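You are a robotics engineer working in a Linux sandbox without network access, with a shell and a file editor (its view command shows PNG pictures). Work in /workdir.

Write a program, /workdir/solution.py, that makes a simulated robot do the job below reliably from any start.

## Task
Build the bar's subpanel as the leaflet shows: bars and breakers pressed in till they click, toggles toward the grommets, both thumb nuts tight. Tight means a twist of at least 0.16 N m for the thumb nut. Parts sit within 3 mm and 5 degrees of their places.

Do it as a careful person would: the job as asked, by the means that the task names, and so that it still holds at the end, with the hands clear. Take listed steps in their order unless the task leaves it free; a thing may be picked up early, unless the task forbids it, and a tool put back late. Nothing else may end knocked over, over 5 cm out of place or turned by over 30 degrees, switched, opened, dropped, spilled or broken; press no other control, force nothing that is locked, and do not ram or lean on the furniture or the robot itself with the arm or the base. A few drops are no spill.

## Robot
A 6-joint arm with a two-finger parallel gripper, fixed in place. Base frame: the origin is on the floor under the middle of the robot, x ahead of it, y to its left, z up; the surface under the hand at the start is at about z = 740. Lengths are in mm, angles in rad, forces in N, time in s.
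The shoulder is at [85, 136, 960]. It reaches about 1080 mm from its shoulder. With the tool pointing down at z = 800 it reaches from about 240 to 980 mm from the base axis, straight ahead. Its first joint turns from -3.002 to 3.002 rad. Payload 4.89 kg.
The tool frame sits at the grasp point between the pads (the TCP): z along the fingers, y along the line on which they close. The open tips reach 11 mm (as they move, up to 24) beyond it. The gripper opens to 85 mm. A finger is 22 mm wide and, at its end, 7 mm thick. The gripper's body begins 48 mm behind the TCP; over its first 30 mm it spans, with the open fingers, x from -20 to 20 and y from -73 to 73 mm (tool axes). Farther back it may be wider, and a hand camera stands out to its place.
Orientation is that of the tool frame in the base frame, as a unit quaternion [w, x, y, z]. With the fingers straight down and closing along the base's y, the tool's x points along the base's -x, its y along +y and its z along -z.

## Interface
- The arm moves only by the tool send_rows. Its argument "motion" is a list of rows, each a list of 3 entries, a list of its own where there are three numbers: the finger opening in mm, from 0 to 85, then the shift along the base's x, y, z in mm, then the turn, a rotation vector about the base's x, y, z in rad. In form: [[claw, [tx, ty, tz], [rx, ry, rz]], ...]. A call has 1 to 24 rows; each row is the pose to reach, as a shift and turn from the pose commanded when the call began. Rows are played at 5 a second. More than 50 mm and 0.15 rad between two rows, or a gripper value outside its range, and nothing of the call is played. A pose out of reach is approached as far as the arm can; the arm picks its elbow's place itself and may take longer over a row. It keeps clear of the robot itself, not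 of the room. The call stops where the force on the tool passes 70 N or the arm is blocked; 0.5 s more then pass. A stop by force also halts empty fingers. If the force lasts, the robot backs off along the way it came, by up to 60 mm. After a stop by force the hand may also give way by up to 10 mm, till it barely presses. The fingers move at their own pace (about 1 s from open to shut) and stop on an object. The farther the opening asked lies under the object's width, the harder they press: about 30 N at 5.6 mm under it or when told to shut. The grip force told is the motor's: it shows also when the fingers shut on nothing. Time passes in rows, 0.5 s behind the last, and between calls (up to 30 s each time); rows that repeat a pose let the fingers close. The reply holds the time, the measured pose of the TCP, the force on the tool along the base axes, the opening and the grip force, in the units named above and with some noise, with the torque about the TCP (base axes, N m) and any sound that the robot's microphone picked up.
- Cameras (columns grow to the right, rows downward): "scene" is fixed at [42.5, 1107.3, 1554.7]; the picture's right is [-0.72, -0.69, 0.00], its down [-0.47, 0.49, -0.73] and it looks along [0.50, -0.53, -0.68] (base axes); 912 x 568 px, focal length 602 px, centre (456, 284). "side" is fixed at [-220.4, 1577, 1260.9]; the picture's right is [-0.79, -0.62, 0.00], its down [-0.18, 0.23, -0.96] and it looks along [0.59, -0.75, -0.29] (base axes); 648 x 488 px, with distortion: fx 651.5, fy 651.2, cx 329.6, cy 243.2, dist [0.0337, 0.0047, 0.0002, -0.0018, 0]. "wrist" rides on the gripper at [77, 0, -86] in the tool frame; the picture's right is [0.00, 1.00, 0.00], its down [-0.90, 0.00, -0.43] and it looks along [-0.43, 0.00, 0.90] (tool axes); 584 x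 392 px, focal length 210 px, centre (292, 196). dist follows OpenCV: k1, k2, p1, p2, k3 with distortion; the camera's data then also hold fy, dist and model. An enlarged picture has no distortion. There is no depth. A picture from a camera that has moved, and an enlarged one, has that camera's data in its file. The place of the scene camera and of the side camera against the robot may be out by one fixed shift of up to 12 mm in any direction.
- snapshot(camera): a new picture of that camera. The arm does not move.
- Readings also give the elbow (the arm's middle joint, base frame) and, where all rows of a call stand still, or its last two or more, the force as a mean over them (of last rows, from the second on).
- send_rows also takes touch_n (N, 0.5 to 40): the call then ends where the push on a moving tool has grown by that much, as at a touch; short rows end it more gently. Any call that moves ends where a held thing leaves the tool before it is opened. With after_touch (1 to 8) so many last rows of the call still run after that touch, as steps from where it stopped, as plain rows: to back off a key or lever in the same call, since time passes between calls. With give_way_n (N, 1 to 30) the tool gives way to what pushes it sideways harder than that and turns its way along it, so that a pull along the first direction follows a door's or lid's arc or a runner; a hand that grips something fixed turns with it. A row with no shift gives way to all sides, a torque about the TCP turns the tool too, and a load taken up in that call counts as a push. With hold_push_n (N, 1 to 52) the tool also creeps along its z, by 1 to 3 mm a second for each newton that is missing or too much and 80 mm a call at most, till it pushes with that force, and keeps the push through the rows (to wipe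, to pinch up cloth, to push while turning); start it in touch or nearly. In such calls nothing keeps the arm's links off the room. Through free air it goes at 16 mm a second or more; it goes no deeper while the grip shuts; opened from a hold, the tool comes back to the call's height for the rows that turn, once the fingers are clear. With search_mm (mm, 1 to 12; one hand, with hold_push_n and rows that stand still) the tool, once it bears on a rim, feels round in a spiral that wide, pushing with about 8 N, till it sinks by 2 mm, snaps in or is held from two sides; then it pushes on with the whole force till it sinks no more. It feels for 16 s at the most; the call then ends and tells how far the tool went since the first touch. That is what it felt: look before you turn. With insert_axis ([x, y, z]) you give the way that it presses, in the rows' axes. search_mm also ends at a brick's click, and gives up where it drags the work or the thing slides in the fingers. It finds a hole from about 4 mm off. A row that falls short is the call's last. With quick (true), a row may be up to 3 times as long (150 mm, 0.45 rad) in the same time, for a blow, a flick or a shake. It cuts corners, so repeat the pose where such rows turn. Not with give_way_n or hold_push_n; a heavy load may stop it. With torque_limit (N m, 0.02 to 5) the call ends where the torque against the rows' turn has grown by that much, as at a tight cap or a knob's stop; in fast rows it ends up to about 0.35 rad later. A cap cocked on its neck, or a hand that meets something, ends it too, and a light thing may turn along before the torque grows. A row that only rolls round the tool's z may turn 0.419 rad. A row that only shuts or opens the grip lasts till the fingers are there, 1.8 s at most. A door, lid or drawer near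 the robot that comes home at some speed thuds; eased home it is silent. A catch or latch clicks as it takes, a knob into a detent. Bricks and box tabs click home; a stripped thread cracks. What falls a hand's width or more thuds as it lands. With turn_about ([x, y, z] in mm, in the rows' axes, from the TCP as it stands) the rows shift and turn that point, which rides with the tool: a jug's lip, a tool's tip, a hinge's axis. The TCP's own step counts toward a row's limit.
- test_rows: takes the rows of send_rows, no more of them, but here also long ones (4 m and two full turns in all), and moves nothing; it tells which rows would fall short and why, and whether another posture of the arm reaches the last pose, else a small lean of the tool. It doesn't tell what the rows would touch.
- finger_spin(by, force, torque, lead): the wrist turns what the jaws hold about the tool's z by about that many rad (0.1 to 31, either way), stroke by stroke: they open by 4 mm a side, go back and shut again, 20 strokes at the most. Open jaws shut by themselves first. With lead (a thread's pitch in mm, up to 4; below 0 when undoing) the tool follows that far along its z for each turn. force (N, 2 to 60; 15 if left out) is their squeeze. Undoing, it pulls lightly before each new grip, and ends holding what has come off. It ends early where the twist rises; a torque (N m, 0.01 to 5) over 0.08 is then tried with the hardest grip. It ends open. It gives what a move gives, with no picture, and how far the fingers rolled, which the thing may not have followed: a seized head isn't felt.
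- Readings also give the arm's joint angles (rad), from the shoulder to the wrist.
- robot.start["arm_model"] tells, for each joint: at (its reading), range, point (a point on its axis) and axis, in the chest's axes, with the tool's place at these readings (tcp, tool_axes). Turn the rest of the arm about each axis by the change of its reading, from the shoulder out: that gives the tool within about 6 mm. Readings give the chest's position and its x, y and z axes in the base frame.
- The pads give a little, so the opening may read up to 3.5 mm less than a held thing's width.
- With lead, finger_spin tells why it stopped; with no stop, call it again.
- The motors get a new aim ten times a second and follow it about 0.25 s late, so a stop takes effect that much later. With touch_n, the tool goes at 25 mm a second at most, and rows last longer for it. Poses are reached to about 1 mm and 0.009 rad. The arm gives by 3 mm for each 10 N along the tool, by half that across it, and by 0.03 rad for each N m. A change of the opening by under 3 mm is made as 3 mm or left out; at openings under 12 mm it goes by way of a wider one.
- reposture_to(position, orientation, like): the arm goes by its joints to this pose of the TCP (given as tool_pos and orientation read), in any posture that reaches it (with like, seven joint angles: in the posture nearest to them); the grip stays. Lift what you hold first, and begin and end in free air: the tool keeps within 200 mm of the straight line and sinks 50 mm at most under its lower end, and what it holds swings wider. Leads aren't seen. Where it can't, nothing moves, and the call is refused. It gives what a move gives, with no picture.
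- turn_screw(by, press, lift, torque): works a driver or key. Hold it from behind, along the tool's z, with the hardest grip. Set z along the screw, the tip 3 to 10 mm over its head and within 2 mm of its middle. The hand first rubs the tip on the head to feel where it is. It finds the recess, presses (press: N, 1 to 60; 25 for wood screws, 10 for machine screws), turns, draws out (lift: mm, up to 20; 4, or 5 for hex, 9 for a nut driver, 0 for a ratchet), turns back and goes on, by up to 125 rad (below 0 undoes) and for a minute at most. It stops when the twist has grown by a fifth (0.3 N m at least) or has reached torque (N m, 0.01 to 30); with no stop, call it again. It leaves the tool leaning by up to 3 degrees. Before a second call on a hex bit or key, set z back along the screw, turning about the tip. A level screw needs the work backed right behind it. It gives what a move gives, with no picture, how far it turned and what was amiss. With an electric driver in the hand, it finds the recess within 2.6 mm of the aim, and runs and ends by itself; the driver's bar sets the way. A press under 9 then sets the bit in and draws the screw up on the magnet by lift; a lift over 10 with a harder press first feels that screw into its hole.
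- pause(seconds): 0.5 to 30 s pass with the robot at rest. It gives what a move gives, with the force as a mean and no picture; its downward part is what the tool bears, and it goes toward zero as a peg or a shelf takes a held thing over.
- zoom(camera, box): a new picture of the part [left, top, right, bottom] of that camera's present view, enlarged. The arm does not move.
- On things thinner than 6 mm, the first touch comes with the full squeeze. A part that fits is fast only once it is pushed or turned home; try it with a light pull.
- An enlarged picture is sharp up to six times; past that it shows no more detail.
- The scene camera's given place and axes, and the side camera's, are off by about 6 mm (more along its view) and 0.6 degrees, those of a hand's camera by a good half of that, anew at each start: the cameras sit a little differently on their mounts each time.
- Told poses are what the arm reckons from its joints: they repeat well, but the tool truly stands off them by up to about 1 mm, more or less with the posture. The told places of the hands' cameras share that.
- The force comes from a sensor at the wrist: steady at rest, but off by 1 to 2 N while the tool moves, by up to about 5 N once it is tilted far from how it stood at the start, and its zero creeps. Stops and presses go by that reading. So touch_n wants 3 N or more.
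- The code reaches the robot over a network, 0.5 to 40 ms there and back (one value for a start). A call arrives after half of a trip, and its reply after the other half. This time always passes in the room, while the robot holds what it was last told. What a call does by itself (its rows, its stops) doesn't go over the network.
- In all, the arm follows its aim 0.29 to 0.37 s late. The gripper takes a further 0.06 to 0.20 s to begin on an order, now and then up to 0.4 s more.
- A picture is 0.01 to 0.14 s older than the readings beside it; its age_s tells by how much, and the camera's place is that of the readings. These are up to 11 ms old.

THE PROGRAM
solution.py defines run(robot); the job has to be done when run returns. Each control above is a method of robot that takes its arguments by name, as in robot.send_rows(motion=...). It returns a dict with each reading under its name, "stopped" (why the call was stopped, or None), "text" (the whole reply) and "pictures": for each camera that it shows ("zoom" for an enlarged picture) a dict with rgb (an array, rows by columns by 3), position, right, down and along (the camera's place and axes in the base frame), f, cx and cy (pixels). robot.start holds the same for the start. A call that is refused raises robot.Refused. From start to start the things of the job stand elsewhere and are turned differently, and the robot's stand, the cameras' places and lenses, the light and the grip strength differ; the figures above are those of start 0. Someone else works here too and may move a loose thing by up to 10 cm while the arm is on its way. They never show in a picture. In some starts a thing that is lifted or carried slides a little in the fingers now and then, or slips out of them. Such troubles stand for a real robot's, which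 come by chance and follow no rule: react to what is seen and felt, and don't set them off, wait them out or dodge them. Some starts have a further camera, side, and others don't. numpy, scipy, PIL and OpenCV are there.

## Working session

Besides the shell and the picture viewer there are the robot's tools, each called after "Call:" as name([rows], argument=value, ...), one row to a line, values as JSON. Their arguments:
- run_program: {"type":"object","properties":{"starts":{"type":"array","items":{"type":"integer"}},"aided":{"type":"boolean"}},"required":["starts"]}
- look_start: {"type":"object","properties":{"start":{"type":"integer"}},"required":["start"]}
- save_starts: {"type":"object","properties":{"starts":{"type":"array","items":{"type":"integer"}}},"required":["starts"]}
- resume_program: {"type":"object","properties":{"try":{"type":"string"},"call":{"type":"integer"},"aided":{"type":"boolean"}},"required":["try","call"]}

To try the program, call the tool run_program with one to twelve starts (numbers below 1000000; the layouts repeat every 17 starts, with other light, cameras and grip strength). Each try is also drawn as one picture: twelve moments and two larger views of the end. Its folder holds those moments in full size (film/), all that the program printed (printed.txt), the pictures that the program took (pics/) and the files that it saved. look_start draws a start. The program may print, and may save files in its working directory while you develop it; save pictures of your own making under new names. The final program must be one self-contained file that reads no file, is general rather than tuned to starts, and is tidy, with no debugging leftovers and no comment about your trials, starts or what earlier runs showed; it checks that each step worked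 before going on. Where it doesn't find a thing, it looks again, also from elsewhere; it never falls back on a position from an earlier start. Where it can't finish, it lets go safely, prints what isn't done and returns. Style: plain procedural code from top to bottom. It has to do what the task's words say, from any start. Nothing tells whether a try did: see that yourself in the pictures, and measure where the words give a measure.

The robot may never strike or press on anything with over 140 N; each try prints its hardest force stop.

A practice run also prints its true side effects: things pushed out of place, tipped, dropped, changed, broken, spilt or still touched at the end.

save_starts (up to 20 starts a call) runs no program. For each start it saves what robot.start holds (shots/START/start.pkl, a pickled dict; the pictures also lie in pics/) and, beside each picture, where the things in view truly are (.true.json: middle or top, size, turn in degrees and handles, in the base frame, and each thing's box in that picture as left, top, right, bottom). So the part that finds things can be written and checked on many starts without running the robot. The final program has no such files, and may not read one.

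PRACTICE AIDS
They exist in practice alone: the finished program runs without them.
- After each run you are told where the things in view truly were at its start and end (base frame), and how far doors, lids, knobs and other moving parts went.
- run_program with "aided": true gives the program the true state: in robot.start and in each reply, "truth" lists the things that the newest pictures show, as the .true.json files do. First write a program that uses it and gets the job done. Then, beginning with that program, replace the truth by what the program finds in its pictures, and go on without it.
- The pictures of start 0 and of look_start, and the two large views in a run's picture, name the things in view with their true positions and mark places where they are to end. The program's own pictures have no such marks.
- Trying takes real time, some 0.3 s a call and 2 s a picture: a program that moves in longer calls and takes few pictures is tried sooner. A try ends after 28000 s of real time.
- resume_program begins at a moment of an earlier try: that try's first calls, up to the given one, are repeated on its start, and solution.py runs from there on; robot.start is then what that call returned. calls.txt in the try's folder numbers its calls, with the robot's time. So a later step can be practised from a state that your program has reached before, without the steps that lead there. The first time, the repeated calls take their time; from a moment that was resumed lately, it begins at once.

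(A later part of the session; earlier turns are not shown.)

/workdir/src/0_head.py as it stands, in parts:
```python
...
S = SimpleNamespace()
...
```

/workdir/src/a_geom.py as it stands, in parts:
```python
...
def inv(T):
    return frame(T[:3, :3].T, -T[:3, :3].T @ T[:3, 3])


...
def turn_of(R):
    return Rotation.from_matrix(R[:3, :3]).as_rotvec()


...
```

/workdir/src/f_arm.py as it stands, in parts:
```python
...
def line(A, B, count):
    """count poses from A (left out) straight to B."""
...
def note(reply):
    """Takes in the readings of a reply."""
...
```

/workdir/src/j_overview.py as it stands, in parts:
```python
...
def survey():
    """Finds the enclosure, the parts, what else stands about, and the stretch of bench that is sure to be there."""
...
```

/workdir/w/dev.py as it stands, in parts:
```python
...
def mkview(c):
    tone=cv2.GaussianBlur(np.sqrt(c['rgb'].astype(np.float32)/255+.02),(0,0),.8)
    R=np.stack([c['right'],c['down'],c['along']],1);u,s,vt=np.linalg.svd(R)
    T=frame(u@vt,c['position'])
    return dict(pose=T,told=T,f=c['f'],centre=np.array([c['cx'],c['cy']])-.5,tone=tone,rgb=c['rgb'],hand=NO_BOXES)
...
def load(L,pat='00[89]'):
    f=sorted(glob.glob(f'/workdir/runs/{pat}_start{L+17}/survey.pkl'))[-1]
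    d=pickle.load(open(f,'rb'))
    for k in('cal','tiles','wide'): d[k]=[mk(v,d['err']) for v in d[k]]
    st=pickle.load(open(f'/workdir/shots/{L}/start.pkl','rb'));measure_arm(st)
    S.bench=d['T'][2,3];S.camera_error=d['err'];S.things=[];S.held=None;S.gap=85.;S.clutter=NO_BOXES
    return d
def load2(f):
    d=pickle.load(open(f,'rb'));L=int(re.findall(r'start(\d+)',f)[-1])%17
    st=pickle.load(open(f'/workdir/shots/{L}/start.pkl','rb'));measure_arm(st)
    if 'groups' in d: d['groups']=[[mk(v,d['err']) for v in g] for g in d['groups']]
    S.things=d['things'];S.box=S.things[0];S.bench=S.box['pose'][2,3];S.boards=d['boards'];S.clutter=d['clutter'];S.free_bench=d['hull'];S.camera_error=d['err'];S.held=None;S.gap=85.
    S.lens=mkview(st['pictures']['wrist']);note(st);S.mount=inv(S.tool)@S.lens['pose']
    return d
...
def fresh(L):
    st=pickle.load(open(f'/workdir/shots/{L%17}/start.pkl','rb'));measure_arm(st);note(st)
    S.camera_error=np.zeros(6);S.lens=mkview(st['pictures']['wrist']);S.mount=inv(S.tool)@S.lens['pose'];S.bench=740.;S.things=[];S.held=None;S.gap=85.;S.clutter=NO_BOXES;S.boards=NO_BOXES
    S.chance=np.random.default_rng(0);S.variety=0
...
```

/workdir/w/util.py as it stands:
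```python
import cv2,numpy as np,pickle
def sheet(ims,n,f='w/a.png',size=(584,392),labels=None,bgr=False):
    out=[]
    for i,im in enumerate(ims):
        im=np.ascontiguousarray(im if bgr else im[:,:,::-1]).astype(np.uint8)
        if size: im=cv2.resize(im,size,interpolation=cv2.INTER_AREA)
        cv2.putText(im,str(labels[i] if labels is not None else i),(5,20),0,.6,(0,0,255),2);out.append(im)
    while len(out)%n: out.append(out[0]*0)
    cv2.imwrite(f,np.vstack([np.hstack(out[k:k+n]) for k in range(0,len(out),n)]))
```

```bash
cd /workdir && cut -c1-330 runs/012_start24/log.txt | head -150
```

```text
4s enclosure 0.54
82s found red breaker (0.8 0.71)
82s found blue breaker (0.77 0.75)
82s found yellow breaker (0.71)
82s found grommet (0.67 0.62)
82s found cover (0.6)
82s found main breaker (0.78)
111s closer thumb nut 0.58 0.62
114s closer thumb nut 0.35 0.44
114s found thumb nut (0.63 0.62 0.44)
114s found bar (0.65 0.59)
122s take bar 16.6 0.77 (-0.3 -0.1 -0 -0 0.1 -0.1)
128s shut 16.8 27.1 (-0.43 -0.24 0.47)
131s up 16.8 (-0.2 -0.2 -0.1)
136s held 0.94 (0.5 -2.2 -1.9 -0.1 0.2 -0)
143s down True 1 (0 0.8 1) 16.8
153s take bar 53.6 0.72 (1.7 -2.9 -0.1 0 -0 -0.7)
163s shut 54 22.2 (-0.81 -0.28 0.43)
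166s up 54 (-0.4 -0.3 0)
173s held 0.9 (-2.5 0 3.1 -0 -1.3 0)
180s down True -0.6 (-1.3 -0.2 0.2) 54
187s take bar 53.6 0.74 (-0.8 0.8 -0 -0 -0 -0.6)
193s shut 54 22.8 (-0.27 0.46 0.7)
196s up 54 (-0.4 0.6 -0.4)
202s held 0.6 (1.9 -1.7 -3.9 -0.1 -12.4 -0.1)
202s box 0.79 0.53 (0 -0.6 0.6 0 0 -0)
206s held 0.92 (0.6 -0.1 3.7 -0.2 12.2 0.2)
206s box 0.8 0.48 (0.1 -0.9 0.6 0 0 -0)
213s feel dz 1.82 dxy (0.28 -0.25) F (-0.8 0.3 1) gap 54 stopped in row 16: the force on the tool changed by as much as was asked; the commanded pose now lies on the row's line, as far along as the tool got | (stopped in row 16: the force on the tool changed by as much as was asked; the commanded pose now lies on the row's line,
214s push 10 dz 1.62 dxy (0.38 -0.05) F (-2.29 -0.69 8.35) gap 54 None | ()
216s push 20 dz -0.88 dxy (0.48 0.25) F (-2.25 -1.79 15.53) gap 54 None | ()
218s push 30 dz -2.08 dxy (0.48 0.25) F (-4.15 -2.15 26.98) gap 54 None | ()
219s eased dz -2.08 dxy (0.58 0.25) F (-1.8 0.1 17.2) gap 54 None | ()
223s box 0.86 0.43 (0 -0.7 0.4 0 0 0)
223s CHECK bar 0.84 1 (-0.1 0.1 2.4 -0.1 -0.1 -0)
229s take bar 16.6 0.82 (-1 1.5 -0.2 0 0.1 0.4)
239s shut 16.8 27.5 (-0.19 0.43 1.72)
242s up 16.8 (0 0.3 -0.9)
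246s held 0.99 (1 1.1 0.2 0.1 1.4 -0)
253s down True 0.83 (0.2 0.6 0.6) 16.8
263s take bar 53.6 0.79 (0.9 1.6 -0 -0 -0 -0.2)
270s shut 54 22.8 (-0.47 0.66 0.4)
273s up 54 (-0.7 0.2 -1.1)
280s held 0.98 (1.6 -0.8 0.6 0.2 6.2 -0.3)
288s down False -2.61 (-0.1 0 0.1) 54
295s take bar 53.6 0.76 (1 -1.2 -0.1 0 -0 -2)
302s shut 54 21.9 (-0.26 0.57 0.83)
305s up 54 (-0.4 0.4 -0.8)
308s held 0.95 (-0.9 -1.1 0.8 0.2 3 -0.3)
308s box 0.8 0.49 (0.2 -0.2 0.5 0 -0 0)
311s held 0.85 (0.4 -0.1 -0.9 0 -0.2 0.1)
311s box 0.76 0.46 (0.1 -0.3 0.4 0 0 0)
318s feel dz 2.59 dxy (0.38 -0.27) F (0.1 0.3 1.2) gap 54 stopped in row 15: the force on the tool changed by as much as was asked; the commanded pose now lies on the row's line, as far along as the tool got | (stopped in row 15: the force on the tool changed by as much as was asked; the commanded pose now lies on the row's line
319s push 10 dz 1.09 dxy (0.58 0.23) F (-0.8 -0.4 6.68) gap 54 None | ()
321s push 20 dz -1.41 dxy (1.48 0.13) F (-3.19 -1.19 15.23) gap 54 None | ()
323s push 30 dz -1.41 dxy (1.48 0.13) F (-6.71 -1.94 27.14) gap 54 None | ()
324s eased dz -1.41 dxy (1.48 0.13) F (-4.1 0.7 15.1) gap 54 None | ()
328s box 0.78 0.41 (0.4 -0.3 0.5 0 -0 -0)
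328s CHECK bar 0.97 1 (-0.1 0.2 2.2 -0.4 0.1 -0.2)
333s take main breaker 71.7 0.86 (-0.2 -0.4 0 0 0 -0.1)
341s shut 72 29.5 (-0.32 1.7 -0.85)
344s up 72 (-0.6 1.4 -3.8)
352s held 0.92 (-1.4 0.8 -0.3 0.4 0.2 -0.2)
359s down True 0.26 (-0.2 1.1 -3.2) 72
366s take main breaker 43.4 0.79 (0.3 0.3 -0.2 -0.1 0.1 -0.3)
371s shut 44.1 29.9 (-0.44 0.61 0.26)
374s up 44.1 (-0.3 0.5 -2.3)
378s held 0.87 (1.2 0.1 0.1 0 0 0.1)
378s box 0.85 0.31 (0 0.1 0.3 -0 0 0)
382s held 0.82 (0.2 0.1 0.2 -0.1 -0.7 0.1)
382s box 0.86 0.26 (0.2 0.2 0.4 0 0 0)
389s feel dz 0.93 dxy (0.09 0.47) F (0 0 2.1) gap 44.1 None | ()
391s push 10 dz 0.73 dxy (-0.01 0.77) F (-0.31 -0.27 6.92) gap 44.1 None | ()
393s push 20 dz 0.43 dxy (-0.11 0.67) F (-0.78 -0.07 15.1) gap 44.1 None | ()
394s push 30 dz -1.37 dxy (0.09 0.27) F (-4.24 -4.32 24.76) gap 44.1 None | (heard: snap)
395s eased dz -1.37 dxy (0.09 0.37) F (-2.4 -3.1 14.1) gap 44.1 None | ()
400s box 0.87 0.23 (-0.1 -0 0.3 -0 0 0)
400s CHECK main breaker 0.85 0.99 (-0.4 -0.2 0.4 -0.3 0.6 0.3)
405s take red breaker 43.4 0.85 (-1 0.1 -0.4 -0 -0.2 0.8)
410s shut 44.1 29.6 (0.27 0.4 0.64)
413s up 44.1 (0.3 0.3 -1)
417s held 0.93 (-2.1 -2.4 -0.7 -0.3 -0.2 0.2)
417s box 0.89 0.26 (-0.2 -0.8 0.5 0 -0 -0)
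422s held 0.72 (-0.2 -0.1 0.7 -0 -0.2 0.1)
422s box 0.82 0.27 (-0.5 -0.7 0.4 0 -0 -0)
429s feel dz 0.95 dxy (-0.05 -0.12) F (-0.5 0.6 2.9) gap 44.1 None | ()
431s push 10 dz 0.75 dxy (0.15 -0.02) F (-1.2 -0.38 7.89) gap 44.1 None | ()
432s push 20 dz -0.25 dxy (-0.35 -0.02) F (-4.32 -2.55 16.57) gap 44.1 None | (heard: snap)
434s push 30 dz -0.75 dxy (-0.35 0.08) F (-8.04 -5.05 26.74) gap 44.1 None | ()
435s eased dz -0.95 dxy (-0.25 0.18) F (-3.5 -1.4 15) gap 44.1 None | ()
440s box 0.86 0.24 (-0.3 -0.9 0.4 0 -0 -0)
440s CHECK red breaker 0.9 0.51 (-0.3 -0 0.6 0 -0 0.1)
446s take blue breaker 71.7 0.83 (-1.5 -0.2 0.3 0 0 -0.1)
455s shut 72 25.9 (-0.25 0.86 -0.34)
458s up 72 (-0.4 1 -2.2)
465s held 0.88 (0.5 0.9 -1.3 0.6 0.2 -0.4)
472s down True -0.05 (0 0.1 0.7) 72
479s take blue breaker 43.4 0.84 (-0.1 -1 -0.3 0.1 -0 -0.2)
483s shut 44.1 29.7 (-0.01 0.69 0.76)
486s up 44.1 (-0.1 0.8 -1.5)
489s held 0.87 (-0.8 0.6 0.1 0.2 0.3 0.1)
489s box 0.83 0.39 (-0.2 0.3 0.2 -0 0 0)
493s held 0.84 (0.4 -0.2 0.4 -0 -0.6 0.1)
493s box 0.83 0.29 (0.3 0.2 0.2 0 -0 0)
501s feel dz 0.58 dxy (-0.04 0.35) F (0 0.5 1.1) gap 44.1 stopped in row 18: the force on the tool changed by as much as was asked; the commanded pose now lies on the row's line, as far along as the tool got | (stopped in row 18: the force on the tool changed by as much as was asked; the commanded pose now lies on the row's line
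503s push 10 dz 0.38 dxy (0.16 0.45) F (-0.83 -0.3 7.54) gap 44.1 None | ()
504s push 20 dz -0.42 dxy (0.16 0.15) F (-2.83 -1.6 15.98) gap 44.1 None | (heard: snap)
506s push 30 dz -1.62 dxy (0.26 0.15) F (-5.07 -4.37 26.54) gap 44.1 None | ()
507s eased dz -1.62 dxy (0.26 0.15) F (-3.2 -2.8 15.5) gap 44.1 None | ()
512s box 0.83 0.25 (-0.1 0.3 0.4 0 0 0)
512s CHECK blue breaker 0.77 1 (-0.2 0.1 0.5 -0 0.5 -0.1)
514s take yellow breaker 43.4 0.83 (0.4 0.7 -0.3 0.2 -0 -0)
520s shut 44.1 29.5 (-0.06 0.42 0.62)
523s up 44.1 (0.1 0.4 -1.3)
532s held 0.94 (-1.3 -2.3 -0 -0.3 -0.2 -0)
532s box 0.91 0.21 (-0.5 -0.4 0.5 0 -0 -0)
536s held 0.76 (-0.2 0.3 -0.3 -0 -1.6 0.4)
536s box 0.93 0.17 (-0.6 -0.4 0.4 0 -0 -0)
542s feel dz 10.42 dxy (0.04 -0.49) F (0.4 -3 1.2) gap 44.1 stopped in row 9: the force on the tool changed by as much as was asked; the commanded pose now lies on the row's line, as far along as the tool got | (stopped in row 9: the force on the tool changed by as much as was asked; the commanded pose now lies on the row's line
543s push 10 dz 2.32 dxy (-0.26 0.11) F (0.24 -3.19 1.05) gap 44.1 None | ()
545s push 20 dz 0.32 dxy (0.04 0.51) F (-1.67 -5.31 14.38) gap 44.1 None | (heard: snap)
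546s push 30 dz -0.88 dxy (-0.06 0.61) F (-4.35 -8.55 25.92) gap 44.1 None | ()
548s eased dz -0.88 dxy (-0.06 0.61) F (-2.3 -6.1 15.4) gap 44.1 None | ()
552s box 0.86 0.21 (-0.1 -0.6 0.6 0 -0 -0)
552s CHECK yellow breaker 0.93 0.51 (0.2 0 1.1 0.1 -0.9 0.3)
562s take blue breaker 71.7 0.9 (0.9 -0.2 0.2 -0 0 -0.1)
572s shut 72 25.8 (-0.4 1.14 -0.69)
575s up 72 (0.2 1.5 -2.4)
580s held 0.94 (0.4 -0.6 -1.4 -0.1 -0.4 0.1)
588s down True 0.03 (0 0.3 0.6) 72
594s take blue breaker 43.4 0.86 (-0.7 -0.9 -0.3 0.1 -0.1 -0.5)
598s shut 44.1 29 (-0.28 0.85 0.48)
601s up 44.1 (0.3 0.5 -0.7)
605s held 0.86 (-1 1 0.3 0.1 -0.2 0.2)
605s box 0.79 0.4 (0 0.5 0.3 -0 -0 0)
609s held 0.8 (-0.3 0.2 0.1 0 -0.2 0.2)
609s box 0.77 0.32 (-0.2 0.4 0.2 -0 -0 0)
617s feel dz 0.59 dxy (0.11 0.24) F (0.2 0.8 2.7) gap 44.1 None | ()
618s push 10 dz 0.49 dxy (0.31 0.34) F (-0.72 -0.12 8.26) gap 44.1 None | ()
620s push 20 dz -0.41 dxy (0.11 0.24) F (-2.07 -1.74 16.06) gap 44.1 None | (heard: snap)
622s push 30 dz -1.61 dxy (0.21 0.24) F (-5.02 -2.49 26.08) gap 44.1 None | ()
623s eased dz -1.61 dxy (0.11 0.24) F (-0.6 2.3 12.5) gap 44.1 None | ()
628s box 0.8 0.28 (0.1 0.6 0.4 -0 -0 0)
628s CHECK blue breaker 0.72 1 (-0.3 0 0.3 0 0.5 0.2)
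632s take red breaker 71.7 0.86 (-0.7 0.5 -0.6 0 0 -0.2)
638s shut 72 22.8 (-0.02 0.78 2.47)
642s up 72 (-0.4 0.5 -0.7)
646s held 0.93 (-1.2 0.2 1.3 -0.2 0 -0.1)
653s down True 0.32 (-0.7 1.4 -0.6) 72
660s take red breaker 43.4 0.85 (0.1 0.5 -0.2 0.2 -0 0.2)
```

View /workdir/runs/012_start24/film.png

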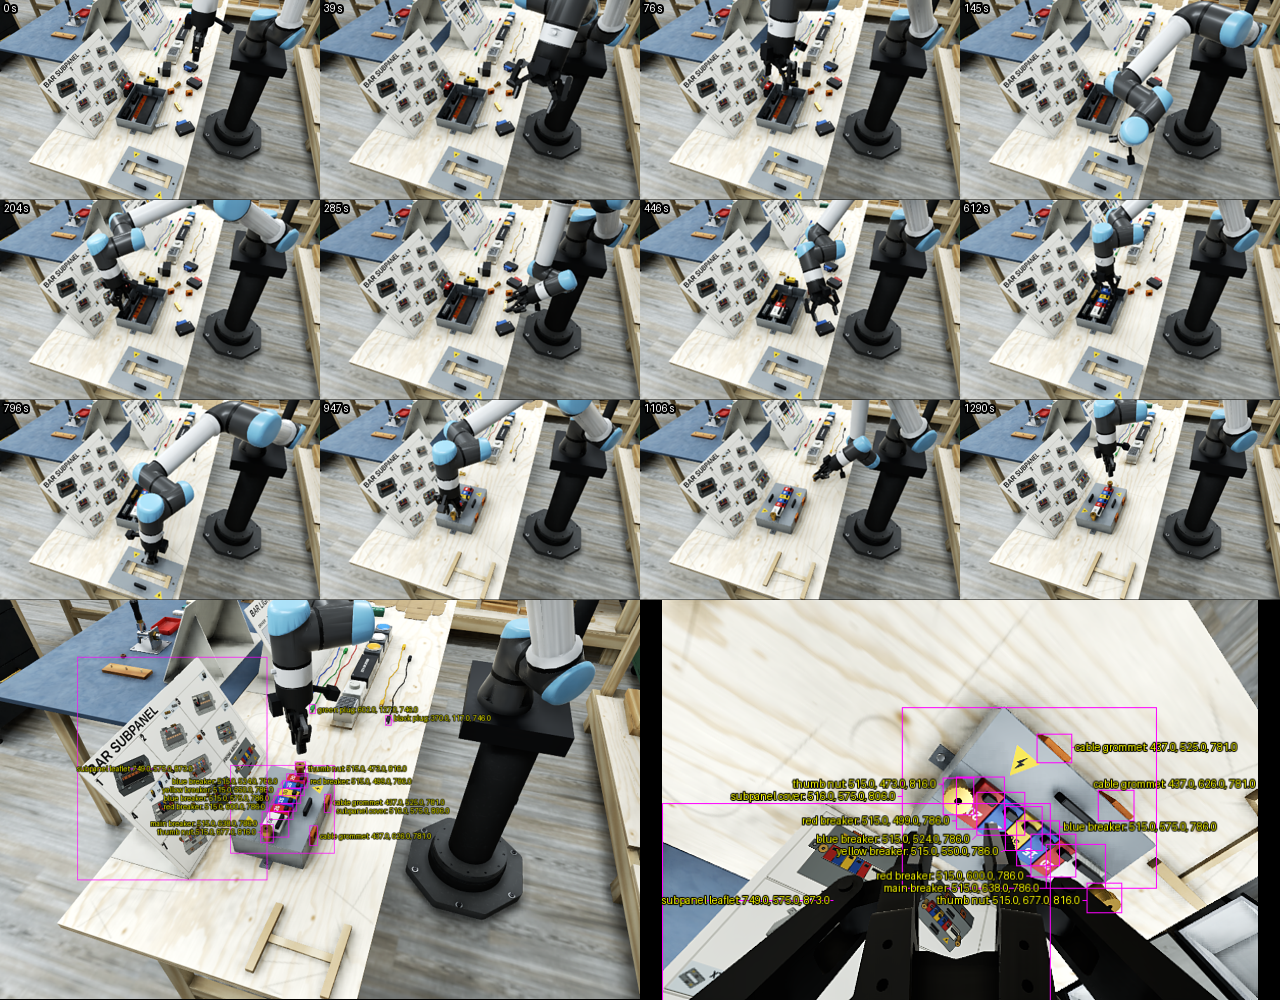

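```bash
cd /workdir && sed -n '158,300p' runs/012_start24/log.txt | sed 's/stopped in row \([0-9]*\): the force on the tool changed.*| (stop.*/TOUCH \1/' | cut -c1-400
```

```text
692s push 10 dz 0.97 dxy (0.18 -0.02) F (-1.1 -0.3 7.55) gap 44.1 None | ()
694s push 20 dz 0.07 dxy (-0.22 -0.12) F (-3.58 -1.7 16.17) gap 44.1 None | (heard: snap)
696s push 30 dz -1.33 dxy (-0.32 0.08) F (-5.94 -4.01 26.4) gap 44.1 None | ()
697s eased dz -1.33 dxy (-0.32 0.08) F (-3.5 -2.4 13.7) gap 44.1 None | ()
701s box 0.94 0.17 (-0.3 -0.2 0.5 0 -0 -0.1)
701s CHECK red breaker 0.86 0.5 (-0.5 -0.2 1.3 -0.1 -0.2 -0.1)
708s take grommet 15.8 0.86 (-0.5 -0.5 0 0 -0 0)
717s shut 16 24.1 (-0.04 0.42 0.33)
720s up 16 (0.3 0.8 -0.1)
723s held 0.96 (-0.9 0.8 0.1 -0.1 -0.9 -0)
723s box 0.62 0.11 (-0.1 0.3 0.1 -0 0 -0.1)
725s held 0.95 (-0.1 0.4 -0.1 -0.1 -0.1 -0)
725s box 0.63 0.11 (0.1 0.1 0 0 0 -0.1)
734s feel dz 1.05 dxy (-0.16 -0.12) F (0.3 0.5 0.6) gap 16 TOUCH 24
736s push 10 dz 0.75 dxy (0.14 -0.02) F (-1.4 -1.87 8.82) gap 16 None | ()
737s push 20 dz 0.45 dxy (0.54 0.08) F (-3.17 -3.83 17.83) gap 16 None | ()
739s push 30 dz -4.75 dxy (0.64 1.08) F (-3.34 -3.8 24.07) gap 16 None | ()
740s eased dz -4.95 dxy (0.64 0.98) F (-0.9 0.8 12.7) gap 16 None | ()
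744s box 0.67 0.11 (-0 0.2 0 -0 0 -0.1)
744s CHECK grommet 0.92 0.99 (-0.2 0.5 0.5 -0 0.9 0.3)
748s take grommet 15.8 0.87 (-0.3 0.1 -0.1 0 -0 -1)
754s shut 16 22.8 (-0.43 0.49 0.4)
757s up 16 (-0.4 0.7 0)
762s held 0.91 (-1.9 -2.2 0.6 -0.3 -0.6 0)
762s box 0.8 0.11 (0.5 -0.6 0.1 0 -0 0.1)
764s held 0.91 (-0.3 0.3 -0.5 -0 -0.6 0.1)
764s box 0.83 0.11 (1 -0.4 0.1 0 -0 -0)
770s feel dz 27.44 dxy (0.52 0.18) F (-1 0.8 1.1) gap 16 TOUCH 7
772s push 10 dz 27.34 dxy (0.52 0.28) F (-1.89 -0.27 8.56) gap 16 None | ()
773s push 20 dz 23.64 dxy (0.52 1.48) F (-2.26 0.07 14.81) gap 16 None | ()
775s push 30 dz 10.04 dxy (0.42 1.68) F (-2.25 0.92 17.24) gap 16 None | ()
776s eased dz 8.64 dxy (0.32 1.68) F (0.1 3.3 5.5) gap 16 None | ()
780s box 0.79 0.11 (0.3 -0.6 0.1 0 -0 0)
780s CHECK grommet 0.99 0.99 (-0.4 0.2 0.7 -0.3 -0.7 0.2)
791s take cover 6.8 0.57 (0.3 1.1 -0.4 -0 0 -0)
800s shut 8 37.5 (-0.28 0.69 0.38)
803s up 8 (0.2 0.7 -3)
813s held 0.82 (1.3 -2.5 1 -0.8 -0.2 0.1)
813s box 0 0 (0 0 0 0 0 0)
815s held 0.82 (-0.2 -0.3 0.1 0.1 -0.1 0)
815s box 0 0 (0 0 0 0 0 0)
822s feel dz 0.57 dxy (-0.12 0.33) F (-1 0.6 1.9) gap 8 None | ()
823s push 10 dz 0.57 dxy (-0.12 0.33) F (-1.71 0.05 6.35) gap 8 None | ()
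825s push 20 dz 0.57 dxy (-0.12 0.33) F (-3.68 -1.65 15.42) gap 8 None | ()
827s push 30 dz 0.47 dxy (-0.12 0.33) F (-6.11 -3.86 25.91) gap 8 None | ()
828s eased dz 0.47 dxy (-0.12 0.33) F (-3.6 -1.8 14.7) gap 8 None | ()
833s box 0 0 (0 0 0 0 0 0)
833s CHECK cover 0.89 0.36 (-0.2 0.3 0.8 0.3 -0.1 -0.1)
843s take thumb nut 24 0.76 (-0.9 0.8 -0 -0.4 0.3 0.2)
853s shut 23.9 22.9 (-0.12 0.02 0.41)
856s up 23.9 (-0.8 0 -0.6)
862s held 0.9 (-2.4 0.4 0.3 0 0.3 0)
870s down True -0.45 (-0.4 0.9 0.8) 23.9
882s take thumb nut 24 0.79 (-1.5 -0.8 0 -0.1 -0.6 -3.1)
889s shut 23.5 22.5 (0.17 0.49 0.58)
892s up 23.5 (-0.3 0.7 -0.5)
896s held 0.94 (-0.2 0.8 0.5 -0.4 0.4 0)
896s box 0.64 0.01 (-0.3 -0.1 0 0 0 0)
899s held 0.93 (0 -0.2 -0.1 -0.1 -0.1 0)
899s box 0 0 (0 0 0 0 0 0)
905s feel dz 7.24 dxy (0.06 -0.26) F (0.1 0.4 0.4) gap 23.5 TOUCH 12
947s spin dz 5.14 dxy (1.16 1.24) F (0 0.91 0.42) gap 36.3 None | (fingers rolled: 12.008 strokes: 5)
997s spin dz 2.74 dxy (1.26 1.84) F (-0.08 0.9 0.16) gap 34.4 None | (fingers rolled: 12.008 strokes: 5)
1048s spin dz 0.54 dxy (1.06 2.04) F (0.09 0.89 0.64) gap 34.4 None | (fingers rolled: 12.008 strokes: 5)
1052s box 0.48 0.02 (0.4 0.8 0 0 0 -0)
1052s CHECK thumb nut 0.92 1 (0.5 -1.1 1.1 0.1 -0.2 -0)
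1058s take thumb nut 24 0.72 (-0.2 0.6 -0.1 0 -0.2 0.1)
1064s shut 23.9 24.7 (0.05 0.95 0.57)
1067s up 23.9 (0 0.5 -0.2)
1070s held 0.9 (0.6 -1.5 -0.1 -0 0.1 0.3)
1077s down True -0.4 (-0.8 1 0.6) 23.5
1085s take thumb nut 24 0.69 (0.5 -2.6 -0.1 -0.1 0.7 -0.6)
1092s shut 22.1 18.3 (-0.11 1.05 -0.55)
1095s up 22.1 (0 0.9 -1.9)
1098s held 0.86 (-0.4 -0.8 -1.5 -0.4 -0.4 0.4)
1106s down True -0.22 (0 0.9 1.8) 22.1
1112s take thumb nut 24 0.78 (0.3 -0.3 0 0.1 -0.5 -3.1)
1118s shut 22.5 18.5 (-0.19 0.74 0.87)
1121s up 22.5 (-0.3 0.8 -0.8)
1124s held 0.85 (-1.2 -1.6 0.6 -0 0.2 0)
1124s box 0.46 0.01 (0.3 0 0 0 -0 -0)
1127s held 0.88 (0 -0.6 -0.2 0.1 -0.1 -0)
1127s box 0 0 (0 0 0 0 0 0)
1133s feel dz 6.84 dxy (-0.8 0.03) F (-0.8 0.2 0.7) gap 22.1 TOUCH 13
1183s spin dz 6.44 dxy (-0.5 -0.77) F (-0.09 0.69 0.74) gap 34.4 None | (fingers rolled: 12.008 strokes: 5)
1235s spin dz 3.94 dxy (0.1 -1.27) F (-0.57 0.42 0.56) gap 34.4 None | (fingers rolled: 12.008 strokes: 6)
1286s spin dz 1.74 dxy (0.6 -0.77) F (-0.01 0.34 0.66) gap 34.4 None | (fingers rolled: 12.008 strokes: 6)
1290s box 0.54 0.06 (0 -1 -0 -0 -0 -0)
1290s CHECK thumb nut 0.95 1 (0.7 0 2 0.2 0.1 -0)
```

```bash
cd /workdir && for s in 27 20; do sed 's/stopped in row \([0-9]*\): the force on the tool changed.*| (stop.*/TOUCH \1/' runs/012_start$s/log.txt | cut -c1-200 | grep -v "found\|box\|eased"; done
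```

```text
4s enclosure 0.59
112s take bar 53.6 0.75 (-0.9 -0.8 -0.1 0 -0 0.4)
119s shut 54.1 32.4 (0.61 0.78 -1.5)
6s enclosure 0.59
124s take bar 53.6 0.74 (-0.7 -1.2 -0.1 -0.1 0 0.4)
132s shut 54.1 25.4 (0.36 -0.01 0.04)
135s up 54.1 (0.4 0.2 0)
144s held 0.94 (-0.7 0.3 2.7 0.1 -2.3 0.1)
151s down True 0.16 (0.5 -0.1 1.1) 54.1
158s take bar 53.6 0.71 (-0.1 0.9 -0.1 -0 0 0)
168s shut 54.1 24.2 (0.2 0.76 0.4)
171s up 54.1 (-0.1 0.7 -0.4)
180s held 0.86 (-2.5 -1.3 1.1 -0.2 0.9 0.1)
183s held 0.92 (0.3 -0.4 -0.6 -0 -0.8 -0)
190s feel dz 1.51 dxy (0.25 -0.24) F (-1 0.6 4.2) gap 54.1 None | ()
192s push 10 dz 1.41 dxy (0.35 -0.44) F (-1.82 1.72 8.51) gap 54.1 None | ()
194s push 20 dz 0.51 dxy (0.25 -0.34) F (-2.13 1.7 16.9) gap 54.1 None | ()
196s push 30 dz -1.59 dxy (0.25 -0.54) F (-2.64 3.14 25.84) gap 54.1 None | ()
202s CHECK bar 0.86 1 (-0.3 0.2 1.7 -1 0.1 -0.1)
206s take bar 53.6 0.78 (-0 -1.2 0 0 -0 0.2)
212s shut 54.1 25 (-0.02 0.25 0.61)
216s up 54.1 (0.1 -0.1 -1)
222s held 0.96 (0.2 -0.9 1.6 -0.2 -0.1 0)
229s down True -0.41 (-0.3 0.6 0.8) 54.1
242s take bar 53.6 0.74 (1.5 0.9 -0 0 -0 0.1)
249s shut 54.1 24.9 (-0.24 0.44 0.03)
252s up 54.1 (-0.5 0.5 -0.7)
256s held 0.93 (-0.6 -1.7 1.1 -0.1 3.8 -0.1)
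259s held 0.89 (0.6 0 -0.3 -0.1 -3.6 0.1)
267s feel dz 1.08 dxy (0.06 0.06) F (-0.6 0.3 4) gap 54.1 None | ()
268s push 10 dz 1.08 dxy (0.26 -0.04) F (-0.89 0.65 7.94) gap 54.1 None | ()
270s push 20 dz 0.28 dxy (0.26 -0.24) F (-1.99 2.05 16.78) gap 54.1 None | ()
272s push 30 dz -2.92 dxy (0.66 -0.64) F (-3.68 3.66 25.02) gap 54.1 None | ()
278s CHECK bar 0.96 1 (-0.4 0.2 1.5 -0.3 0.4 0)
284s take main breaker 71.7 0.75 (-0 -0.8 -0.1 -0 -0.1 -0.3)
294s shut 72.1 25.5 (-0.4 0.63 0.88)
297s up 72.1 (-1 0.3 -2)
304s held 0.97 (-0.1 0.5 0.4 0.3 0.2 0.4)
311s down True 0.4 (-0.5 0 0.1) 72.1
318s take main breaker 43.4 0.82 (0.2 0.6 -0.2 0.1 -0.1 -0)
327s shut 44 28.6 (-0.14 0.34 0.05)
330s up 44 (-0.2 0.2 -2.9)
345s held 0.83 (-1.8 0.1 -0 -0.2 0.3 -0.2)
350s held 0.86 (-0.2 0.2 0 -0 0.1 0.1)
358s feel dz 1.09 dxy (-0.4 -0.42) F (-0.6 0.4 -1.7) gap 44 TOUCH 18
360s push 10 dz 0.89 dxy (-0.2 -0.72) F (-1.79 1.46 6.6) gap 44 None | ()
362s push 20 dz 0.69 dxy (-0.1 -0.52) F (-2.31 1.77 15.54) gap 44 None | ()
363s push 30 dz -0.91 dxy (-0.2 -0.02) F (-5.34 5.56 24.94) gap 44 None | (heard: snap)
369s CHECK main breaker 0.92 0.96 (-0.2 -0.1 0.4 -0.2 0.1 0.2)
382s take red breaker 71.7 0.87 (-0.4 -0.7 0.1 -0 0 0.1)
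389s shut 72.1 25.1 (0.07 0.05 0.11)
392s up 72.1 (0 -0.1 -1.9)
398s held 0.9 (-1.2 -1.6 -0.5 0.2 0.5 -0.1)
405s down True -0.02 (0.1 0.3 1.2) 72.1
412s take red breaker 43.4 0.82 (-0.5 0.4 -0.2 0.1 0 -0.6)
417s shut 44 24.8 (0.09 0.21 0.28)
420s up 44 (0.2 0.4 -1.5)
422s held 0.86 (0.6 -1.3 0.1 0 0.2 0.3)
427s held 0.83 (0.2 -0.1 0.1 -0.2 -0.3 -0.1)
435s feel dz 1.33 dxy (-0.35 -0.04) F (-1 0.9 3.8) gap 44 None | ()
437s push 10 dz 1.23 dxy (-0.25 -0.24) F (-1.06 1.17 7.81) gap 44 None | ()
438s push 20 dz -0.17 dxy (-0.15 0.06) F (-0.71 1.74 15.99) gap 44 None | (heard: snap)
440s push 30 dz -1.87 dxy (-0.05 -0.14) F (-1.45 4.4 25.4) gap 44 None | ()
447s CHECK red breaker 0.77 1 (-0.4 -0 0.3 -0.3 0.6 0.1)
457s take blue breaker 71.7 0.88 (0.4 -0.6 0.1 -0 -0 -0)
464s shut 72.1 25.1 (0.08 0.72 1.66)
467s up 72.1 (-0.5 0.4 -1.4)
```

```bash
cd /workdir && cat >> w/util.py <<'E'
def shots(run,*times,n=3,size=(584,392)):
    import glob
    fs=[f for f in sorted(glob.glob(f'/workdir/runs/{run}/s*.jpg')) if any(t[0]<=int(f[:-4].split('_')[-1])<=t[1] if isinstance(t,tuple) else int(f[:-4].split('_')[-1])==t for t in times)]
    sheet([cv2.imread(f) for f in fs],n,labels=[f.split('/')[-1][:-4] for f in fs],bgr=True,size=size)
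E
cd w && python3 -c "
from util import *
import os;os.chdir('..')
shots('012_start24',405,417,422,202,223)"
```

```text
(no output)
```

View /workdir/w/a.png

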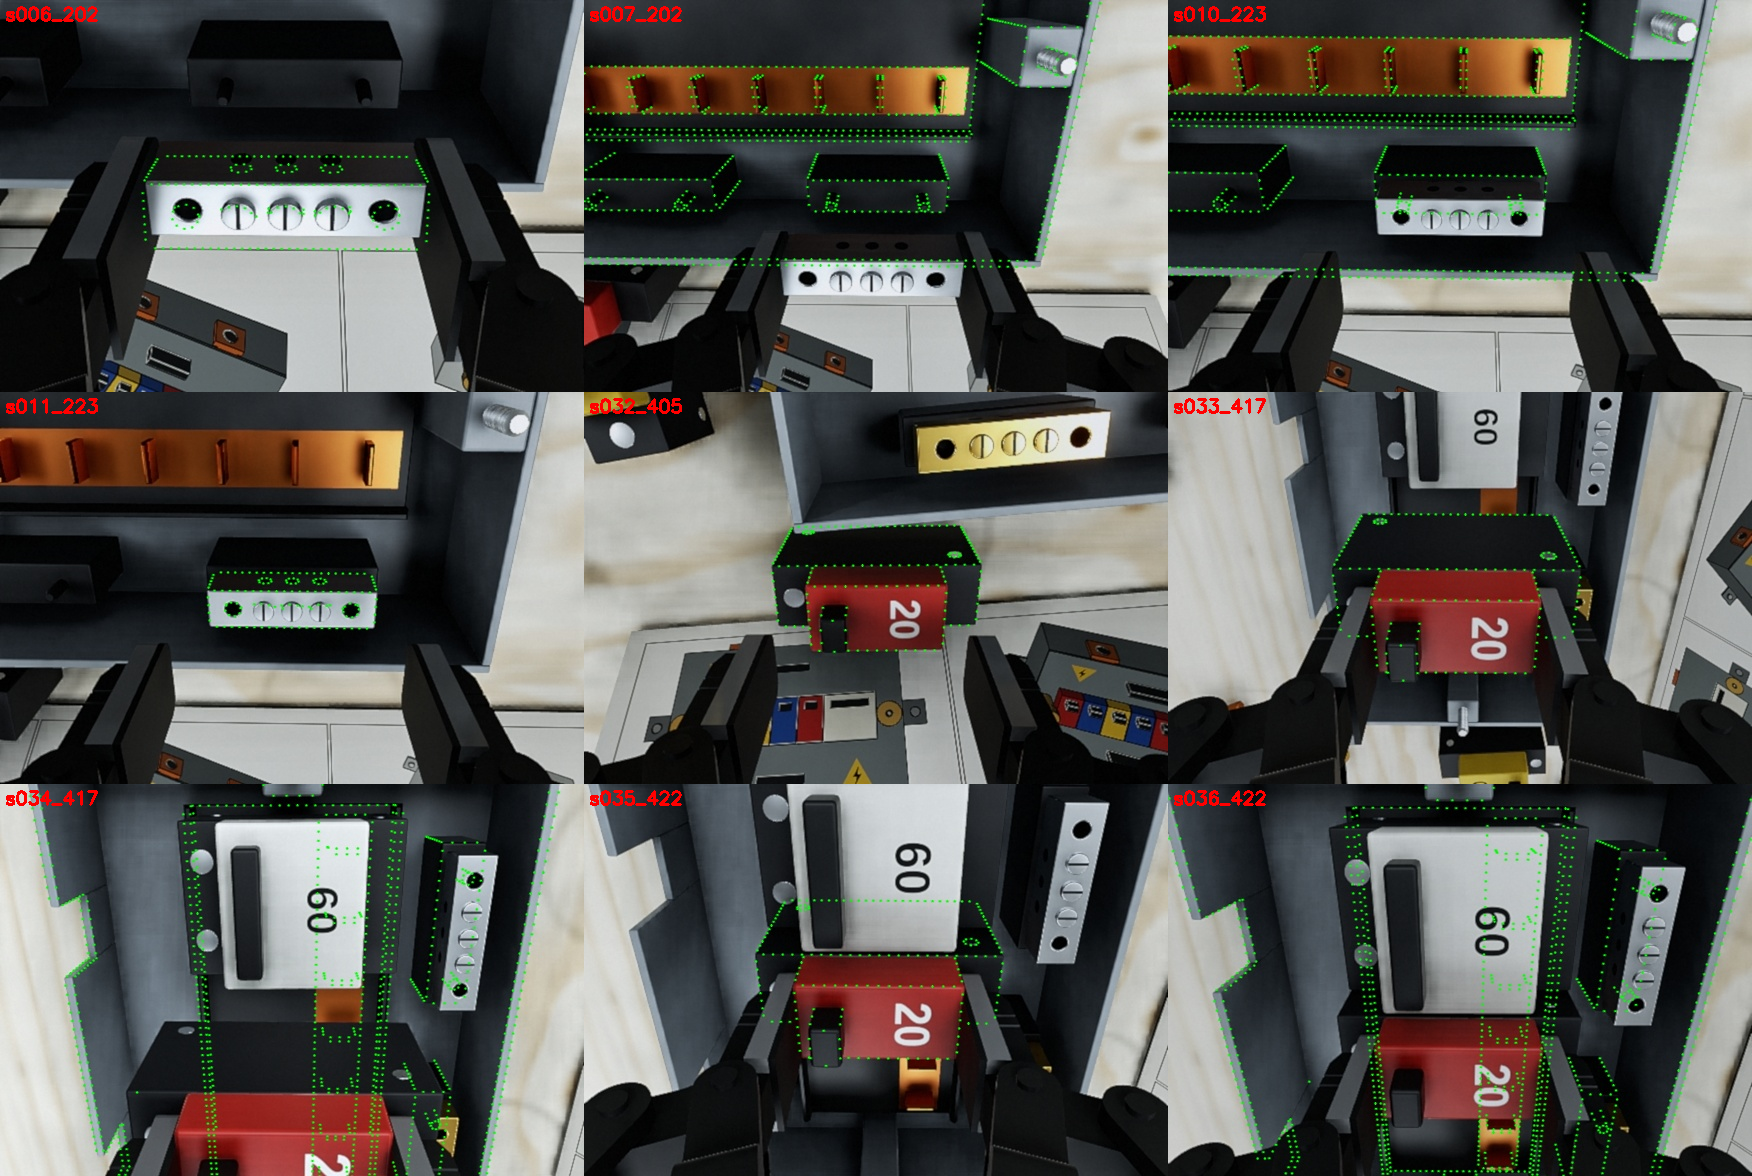

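```bash
cd /workdir && cat > w/t11.py <<'E'
from dev import *
fresh(7)
fs=sorted(glob.glob('runs/012_start24/pics/*_zoom.png'));print(len(fs))
ss=sorted(glob.glob('runs/012_start24/s*.jpg'))
small=lambda f:cv2.resize(cv2.imread(f),(36,24),interpolation=cv2.INTER_AREA).astype(float)
A=np.array([small(f) for f in fs]);ims=[];lab=[]
for t in (417,489,532,605,723,762):
    s=[f for f in ss if f.endswith(f'_{t}.jpg')][0];f=fs[np.abs(A-small(s)).sum((1,2,3)).argmin()]
    c=json.load(open(f[:-4]+'.json'));im=cv2.imread(f)
    k=600/c['f'];M=np.array([[k,0,292-k*c['cx']],[0,k,100-k*c['cy']]])
    im=cv2.warpAffine(im,M,(584,392));cv2.line(im,(292,0),(292,392),(0,255,0));ims.append(im);lab.append(t)
sheet(ims,2,labels=lab,bgr=True)
E
OMP_NUM_THREADS=1 python3 w/t11.py
```

```text
155
```

View /workdir/w/a.png

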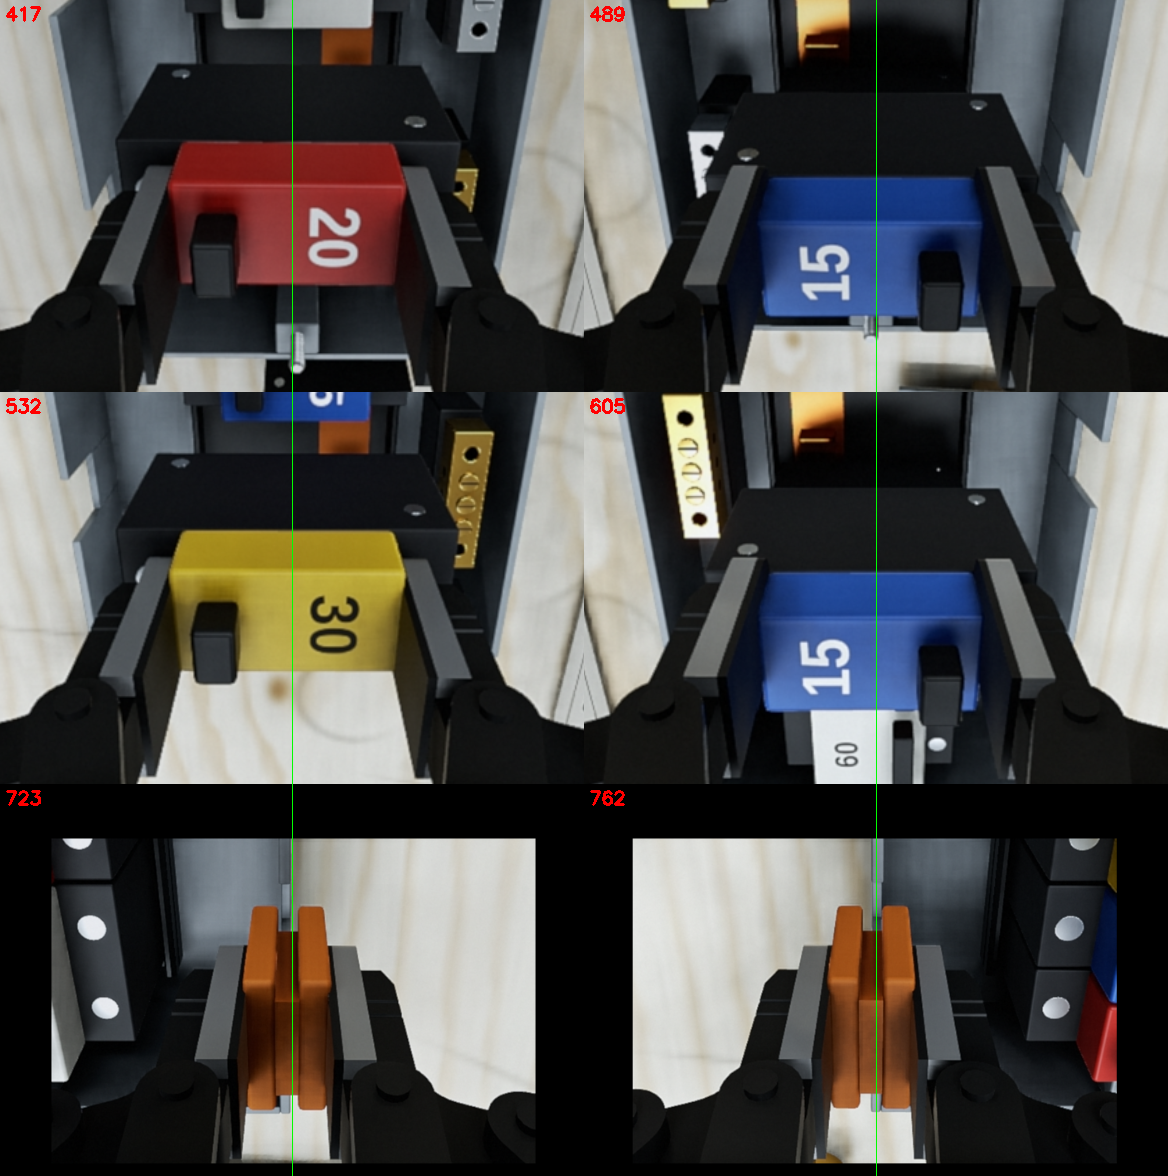

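```bash
cd /workdir && cat > w/t11.py <<'E'
from dev import *
d=load2('runs/010_start21/survey.pkl');print(S.mount)
for g in d['groups'][:6]:
  for v in g:
    D=v['told']@inv(S.mount);print(D[:3,3]-v['tool'][:3,3],np.degrees(turn_of(D[:3,:3]@v['tool'][:3,:3].T)))
E
OMP_NUM_THREADS=1 python3 w/t11.py
```

```text
[[  0.    -0.9   -0.43  77.4 ]
 [  1.     0.     0.    -1.55]
 [ -0.    -0.43   0.9  -86.1 ]
 [  0.     0.     0.     1.  ]]
[ 1.35  0.27 -0.06] [-0.13 -0.09 -0.06]
[ 1.35  0.27 -0.05] [-0.13 -0.09 -0.06]
[ 1.55 -0.01  0.14] [-0.03 -0.09 -0.08]
[ 1.31 -0.24  0.04] [-0.07 -0.03 -0.05]
[ 1.52 -0.3   0.11] [-0.17 -0.01 -0.05]
[ 1.52 -0.3   0.11] [-0.17 -0.01 -0.05]
[1.53 0.04 0.02] [-0.08 -0.03 -0.11]
[ 1.51 -0.31  0.28] [-0.13  0.04 -0.14]
[ 1.97 -0.67 -0.12] [-0.1  -0.01 -0.14]
[ 1.97 -0.67 -0.12] [-0.1  -0.01 -0.14]
[ 1.98 -0.64 -0.09] [-0.16 -0.01 -0.12]
[ 2.05 -0.48  0.24] [-0.16  0.03 -0.04]
[ 2.32 -0.83  0.17] [-0.09 -0.04 -0.09]
[ 2.32 -0.83  0.17] [-0.09 -0.04 -0.09]
[ 2.44 -0.85 -0.07] [-0.1   0.02 -0.09]
[ 2.39 -1.02 -0.09] [-0.08 -0.08 -0.09]
[ 2.31 -1.59  0.07] [-0.16 -0.02 -0.03]
[ 2.31 -1.59  0.07] [-0.16 -0.02 -0.03]
[ 2.46 -1.46 -0.21] [-0.05  0.06 -0.03]
[ 2.4  -1.23  0.14] [-0.13  0.03 -0.02]
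[ 2.35 -1.37  0.3 ] [-0.16  0.09 -0.03]
[ 2.35 -1.37  0.3 ] [-0.16  0.09 -0.03]
[ 2.55 -1.09  0.22] [-0.16  0.07 -0.04]
[ 2.27 -1.22  0.2 ] [-0.09 -0.05 -0.03]
```

```bash
cd /workdir && cat > w/t11.py <<'E'
from dev import *
for f in sorted(glob.glob('runs/010*/survey.pkl')):
    d=load2(f);V=[v for g in d['groups'] for v in g[1:]]
    A=np.vstack([np.hstack([v['tool'][:3,:3],np.eye(3)]) for v in V]);b=np.concatenate([v['told'][:3,3]-v['tool'][:3,3] for v in V])
    x=np.linalg.lstsq(A,b,rcond=1e-2)[0];print(f,S.mount[:3,3],x,np.abs(A@x-b).max(),np.std(A@x-b))
    r=(b-A[:,:3]@[77,0,-86]).reshape(-1,3);print(r[::4].T)
for L in range(17):
    st=pickle.load(open(f'shots/{L}/start.pkl','rb'));note(st);print(L,(inv(S.tool)@mkview(st['pictures']['wrist'])['pose'])[:3,3],st['tool_pos'],np.add(st['arm_model']['tcp'],st['chest position']))
E
OMP_NUM_THREADS=1 python3 w/t11.py
```

```text
runs/010_start21/survey.pkl [ 77.4   -1.55 -86.1 ] [ 76.79   0.17 -85.86   0.75  -1.56   0.2 ] 0.4521980367295413 0.15117897484359274
[[ 0.86  0.87  1.12  0.77  1.18  0.98  1.05  1.03]
 [-1.04 -1.16 -1.44 -1.74 -1.34 -1.89 -1.49 -1.22]
 [-0.19  0.07  0.29 -0.03  0.19  0.05  0.04  0.22]]
runs/010_start29/survey.pkl [ 76.7   -1.57 -86.1 ] [ 76.87  -0.04 -85.72  -0.39   1.56   0.4 ] 0.32662191432436316 0.14756395010484305
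[[-0.51 -0.52 -0.26 -0.51 -0.43 -0.06 -0.07 -0.32]
 [ 1.56  1.56  1.33  1.45  1.56  1.72  1.18  1.4 ]
 [ 0.03  0.17 -0.1  -0.    0.05 -0.    0.16  0.35]]
runs/010_start30/survey.pkl [ 75.9  -1.4 -86.1] [ 76.82  -0.13 -86.29  -0.32  -1.81  -0.27] 0.5348347062747649 0.17854158176669815
[[ 0.1  -0.11 -0.16 -0.15 -0.25 -0.64 -0.18 -0.44]
 [-1.93 -1.65 -1.51 -1.8  -1.81 -2.   -1.99 -1.72]
 [ 0.04 -0.28  0.    0.15  0.14 -0.25  0.01  0.23]]
runs/010_start32/survey.pkl [ 76.33   1.6  -85.95] [ 76.87   0.07 -85.92  -0.16   1.29   0.12] 0.511342537087998 0.18077255030379574
[[-0.19  0.08 -0.09 -0.16 -0.35  0.02 -0.26  0.06]
 [ 1.13  1.22  1.24  1.47  1.05  1.32  1.01  1.42]
 [ 0.46  0.01  0.36  0.08 -0.03  0.11  0.13  0.17]]
runs/010_start33/survey.pkl [ 78.6   0.4 -86.2] [ 76.93   0.14 -86.18   0.46   1.38  -0.15] 0.40071755826627253 0.14974893737481645
[[ 0.61  0.61  0.87  0.79  0.49  0.63  0.53  0.52]
 [ 1.38  1.52  1.32  1.5   1.38  1.34  1.63  1.25]
 [-0.04  0.13  0.09 -0.11  0.1  -0.    0.07  0.17]]
0 [ 78.5   -0.63 -86.1 ] [552.2, 47.5, 1102.9] [ 552.3   47.5 1102.9]
1 [ 76.17   1.5  -86.05] [558.2, -43.2, 1104.1] [ 558.1  -42.8 1104.4]
2 [ 74.83  -0.18 -86.15] [399.4, -322.0, 1012.8] [ 399.2 -322.1 1012.8]
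3 [ 75.47  -1.17 -86.05] [465.9, -235.6, 1084.1] [ 465.9 -235.2 1084.1]
4 [ 77.4   -1.55 -86.1 ] [407.6, -409.1, 1071.0] [ 407.8 -409.1 1071. ]
5 [ 75.43  -0.33 -85.75] [169.8, -585.3, 1005.9] [ 169.8 -585.4 1005.8]
6 [ 76.4   1.1 -86.2] [555.4, -226.3, 1056.4] [ 555.1 -226.2 1056.5]
7 [ 77.7  -1.2 -85.9] [548.3, 115.4, 1095.8] [ 548.4  115.3 1095.6]
8 [ 75.7  -1.9 -86.1] [541.2, -43.9, 1098.7] [ 541.2  -44.3 1098.8]
9 [ 75.8   0.2 -86.1] [535.8, 165.3, 1031.9] [ 535.7  165.3 1032. ]
10 [ 75.54  -1.07 -85.8 ] [430.5, -212.0, 1108.0] [ 430.8 -212.1 1107.8]
11 [ 74.87  -0.37 -86.15] [443.0, -220.4, 1029.9] [ 443.1 -220.2 1029.8]
12 [ 76.7   -1.57 -86.1 ] [245.3, -514.1, 1050.3] [ 245.5 -514.3 1050.3]
13 [ 75.9  -1.4 -86.1] [153.1, 605.5, 1084.9] [ 153.2  605.5 1084.8]
14 [ 77.8  -0.7 -86.4] [585.2, -146.4, 1025.6] [ 585.2 -146.4 1025.7]
15 [ 76.33   1.6  -85.95] [405.7, 186.6, 1109.5] [ 405.9  186.4 1109.5]
16 [ 78.6   0.4 -86.2] [240.2, -364.9, 1071.8] [ 240.3 -364.8 1071.7]
```

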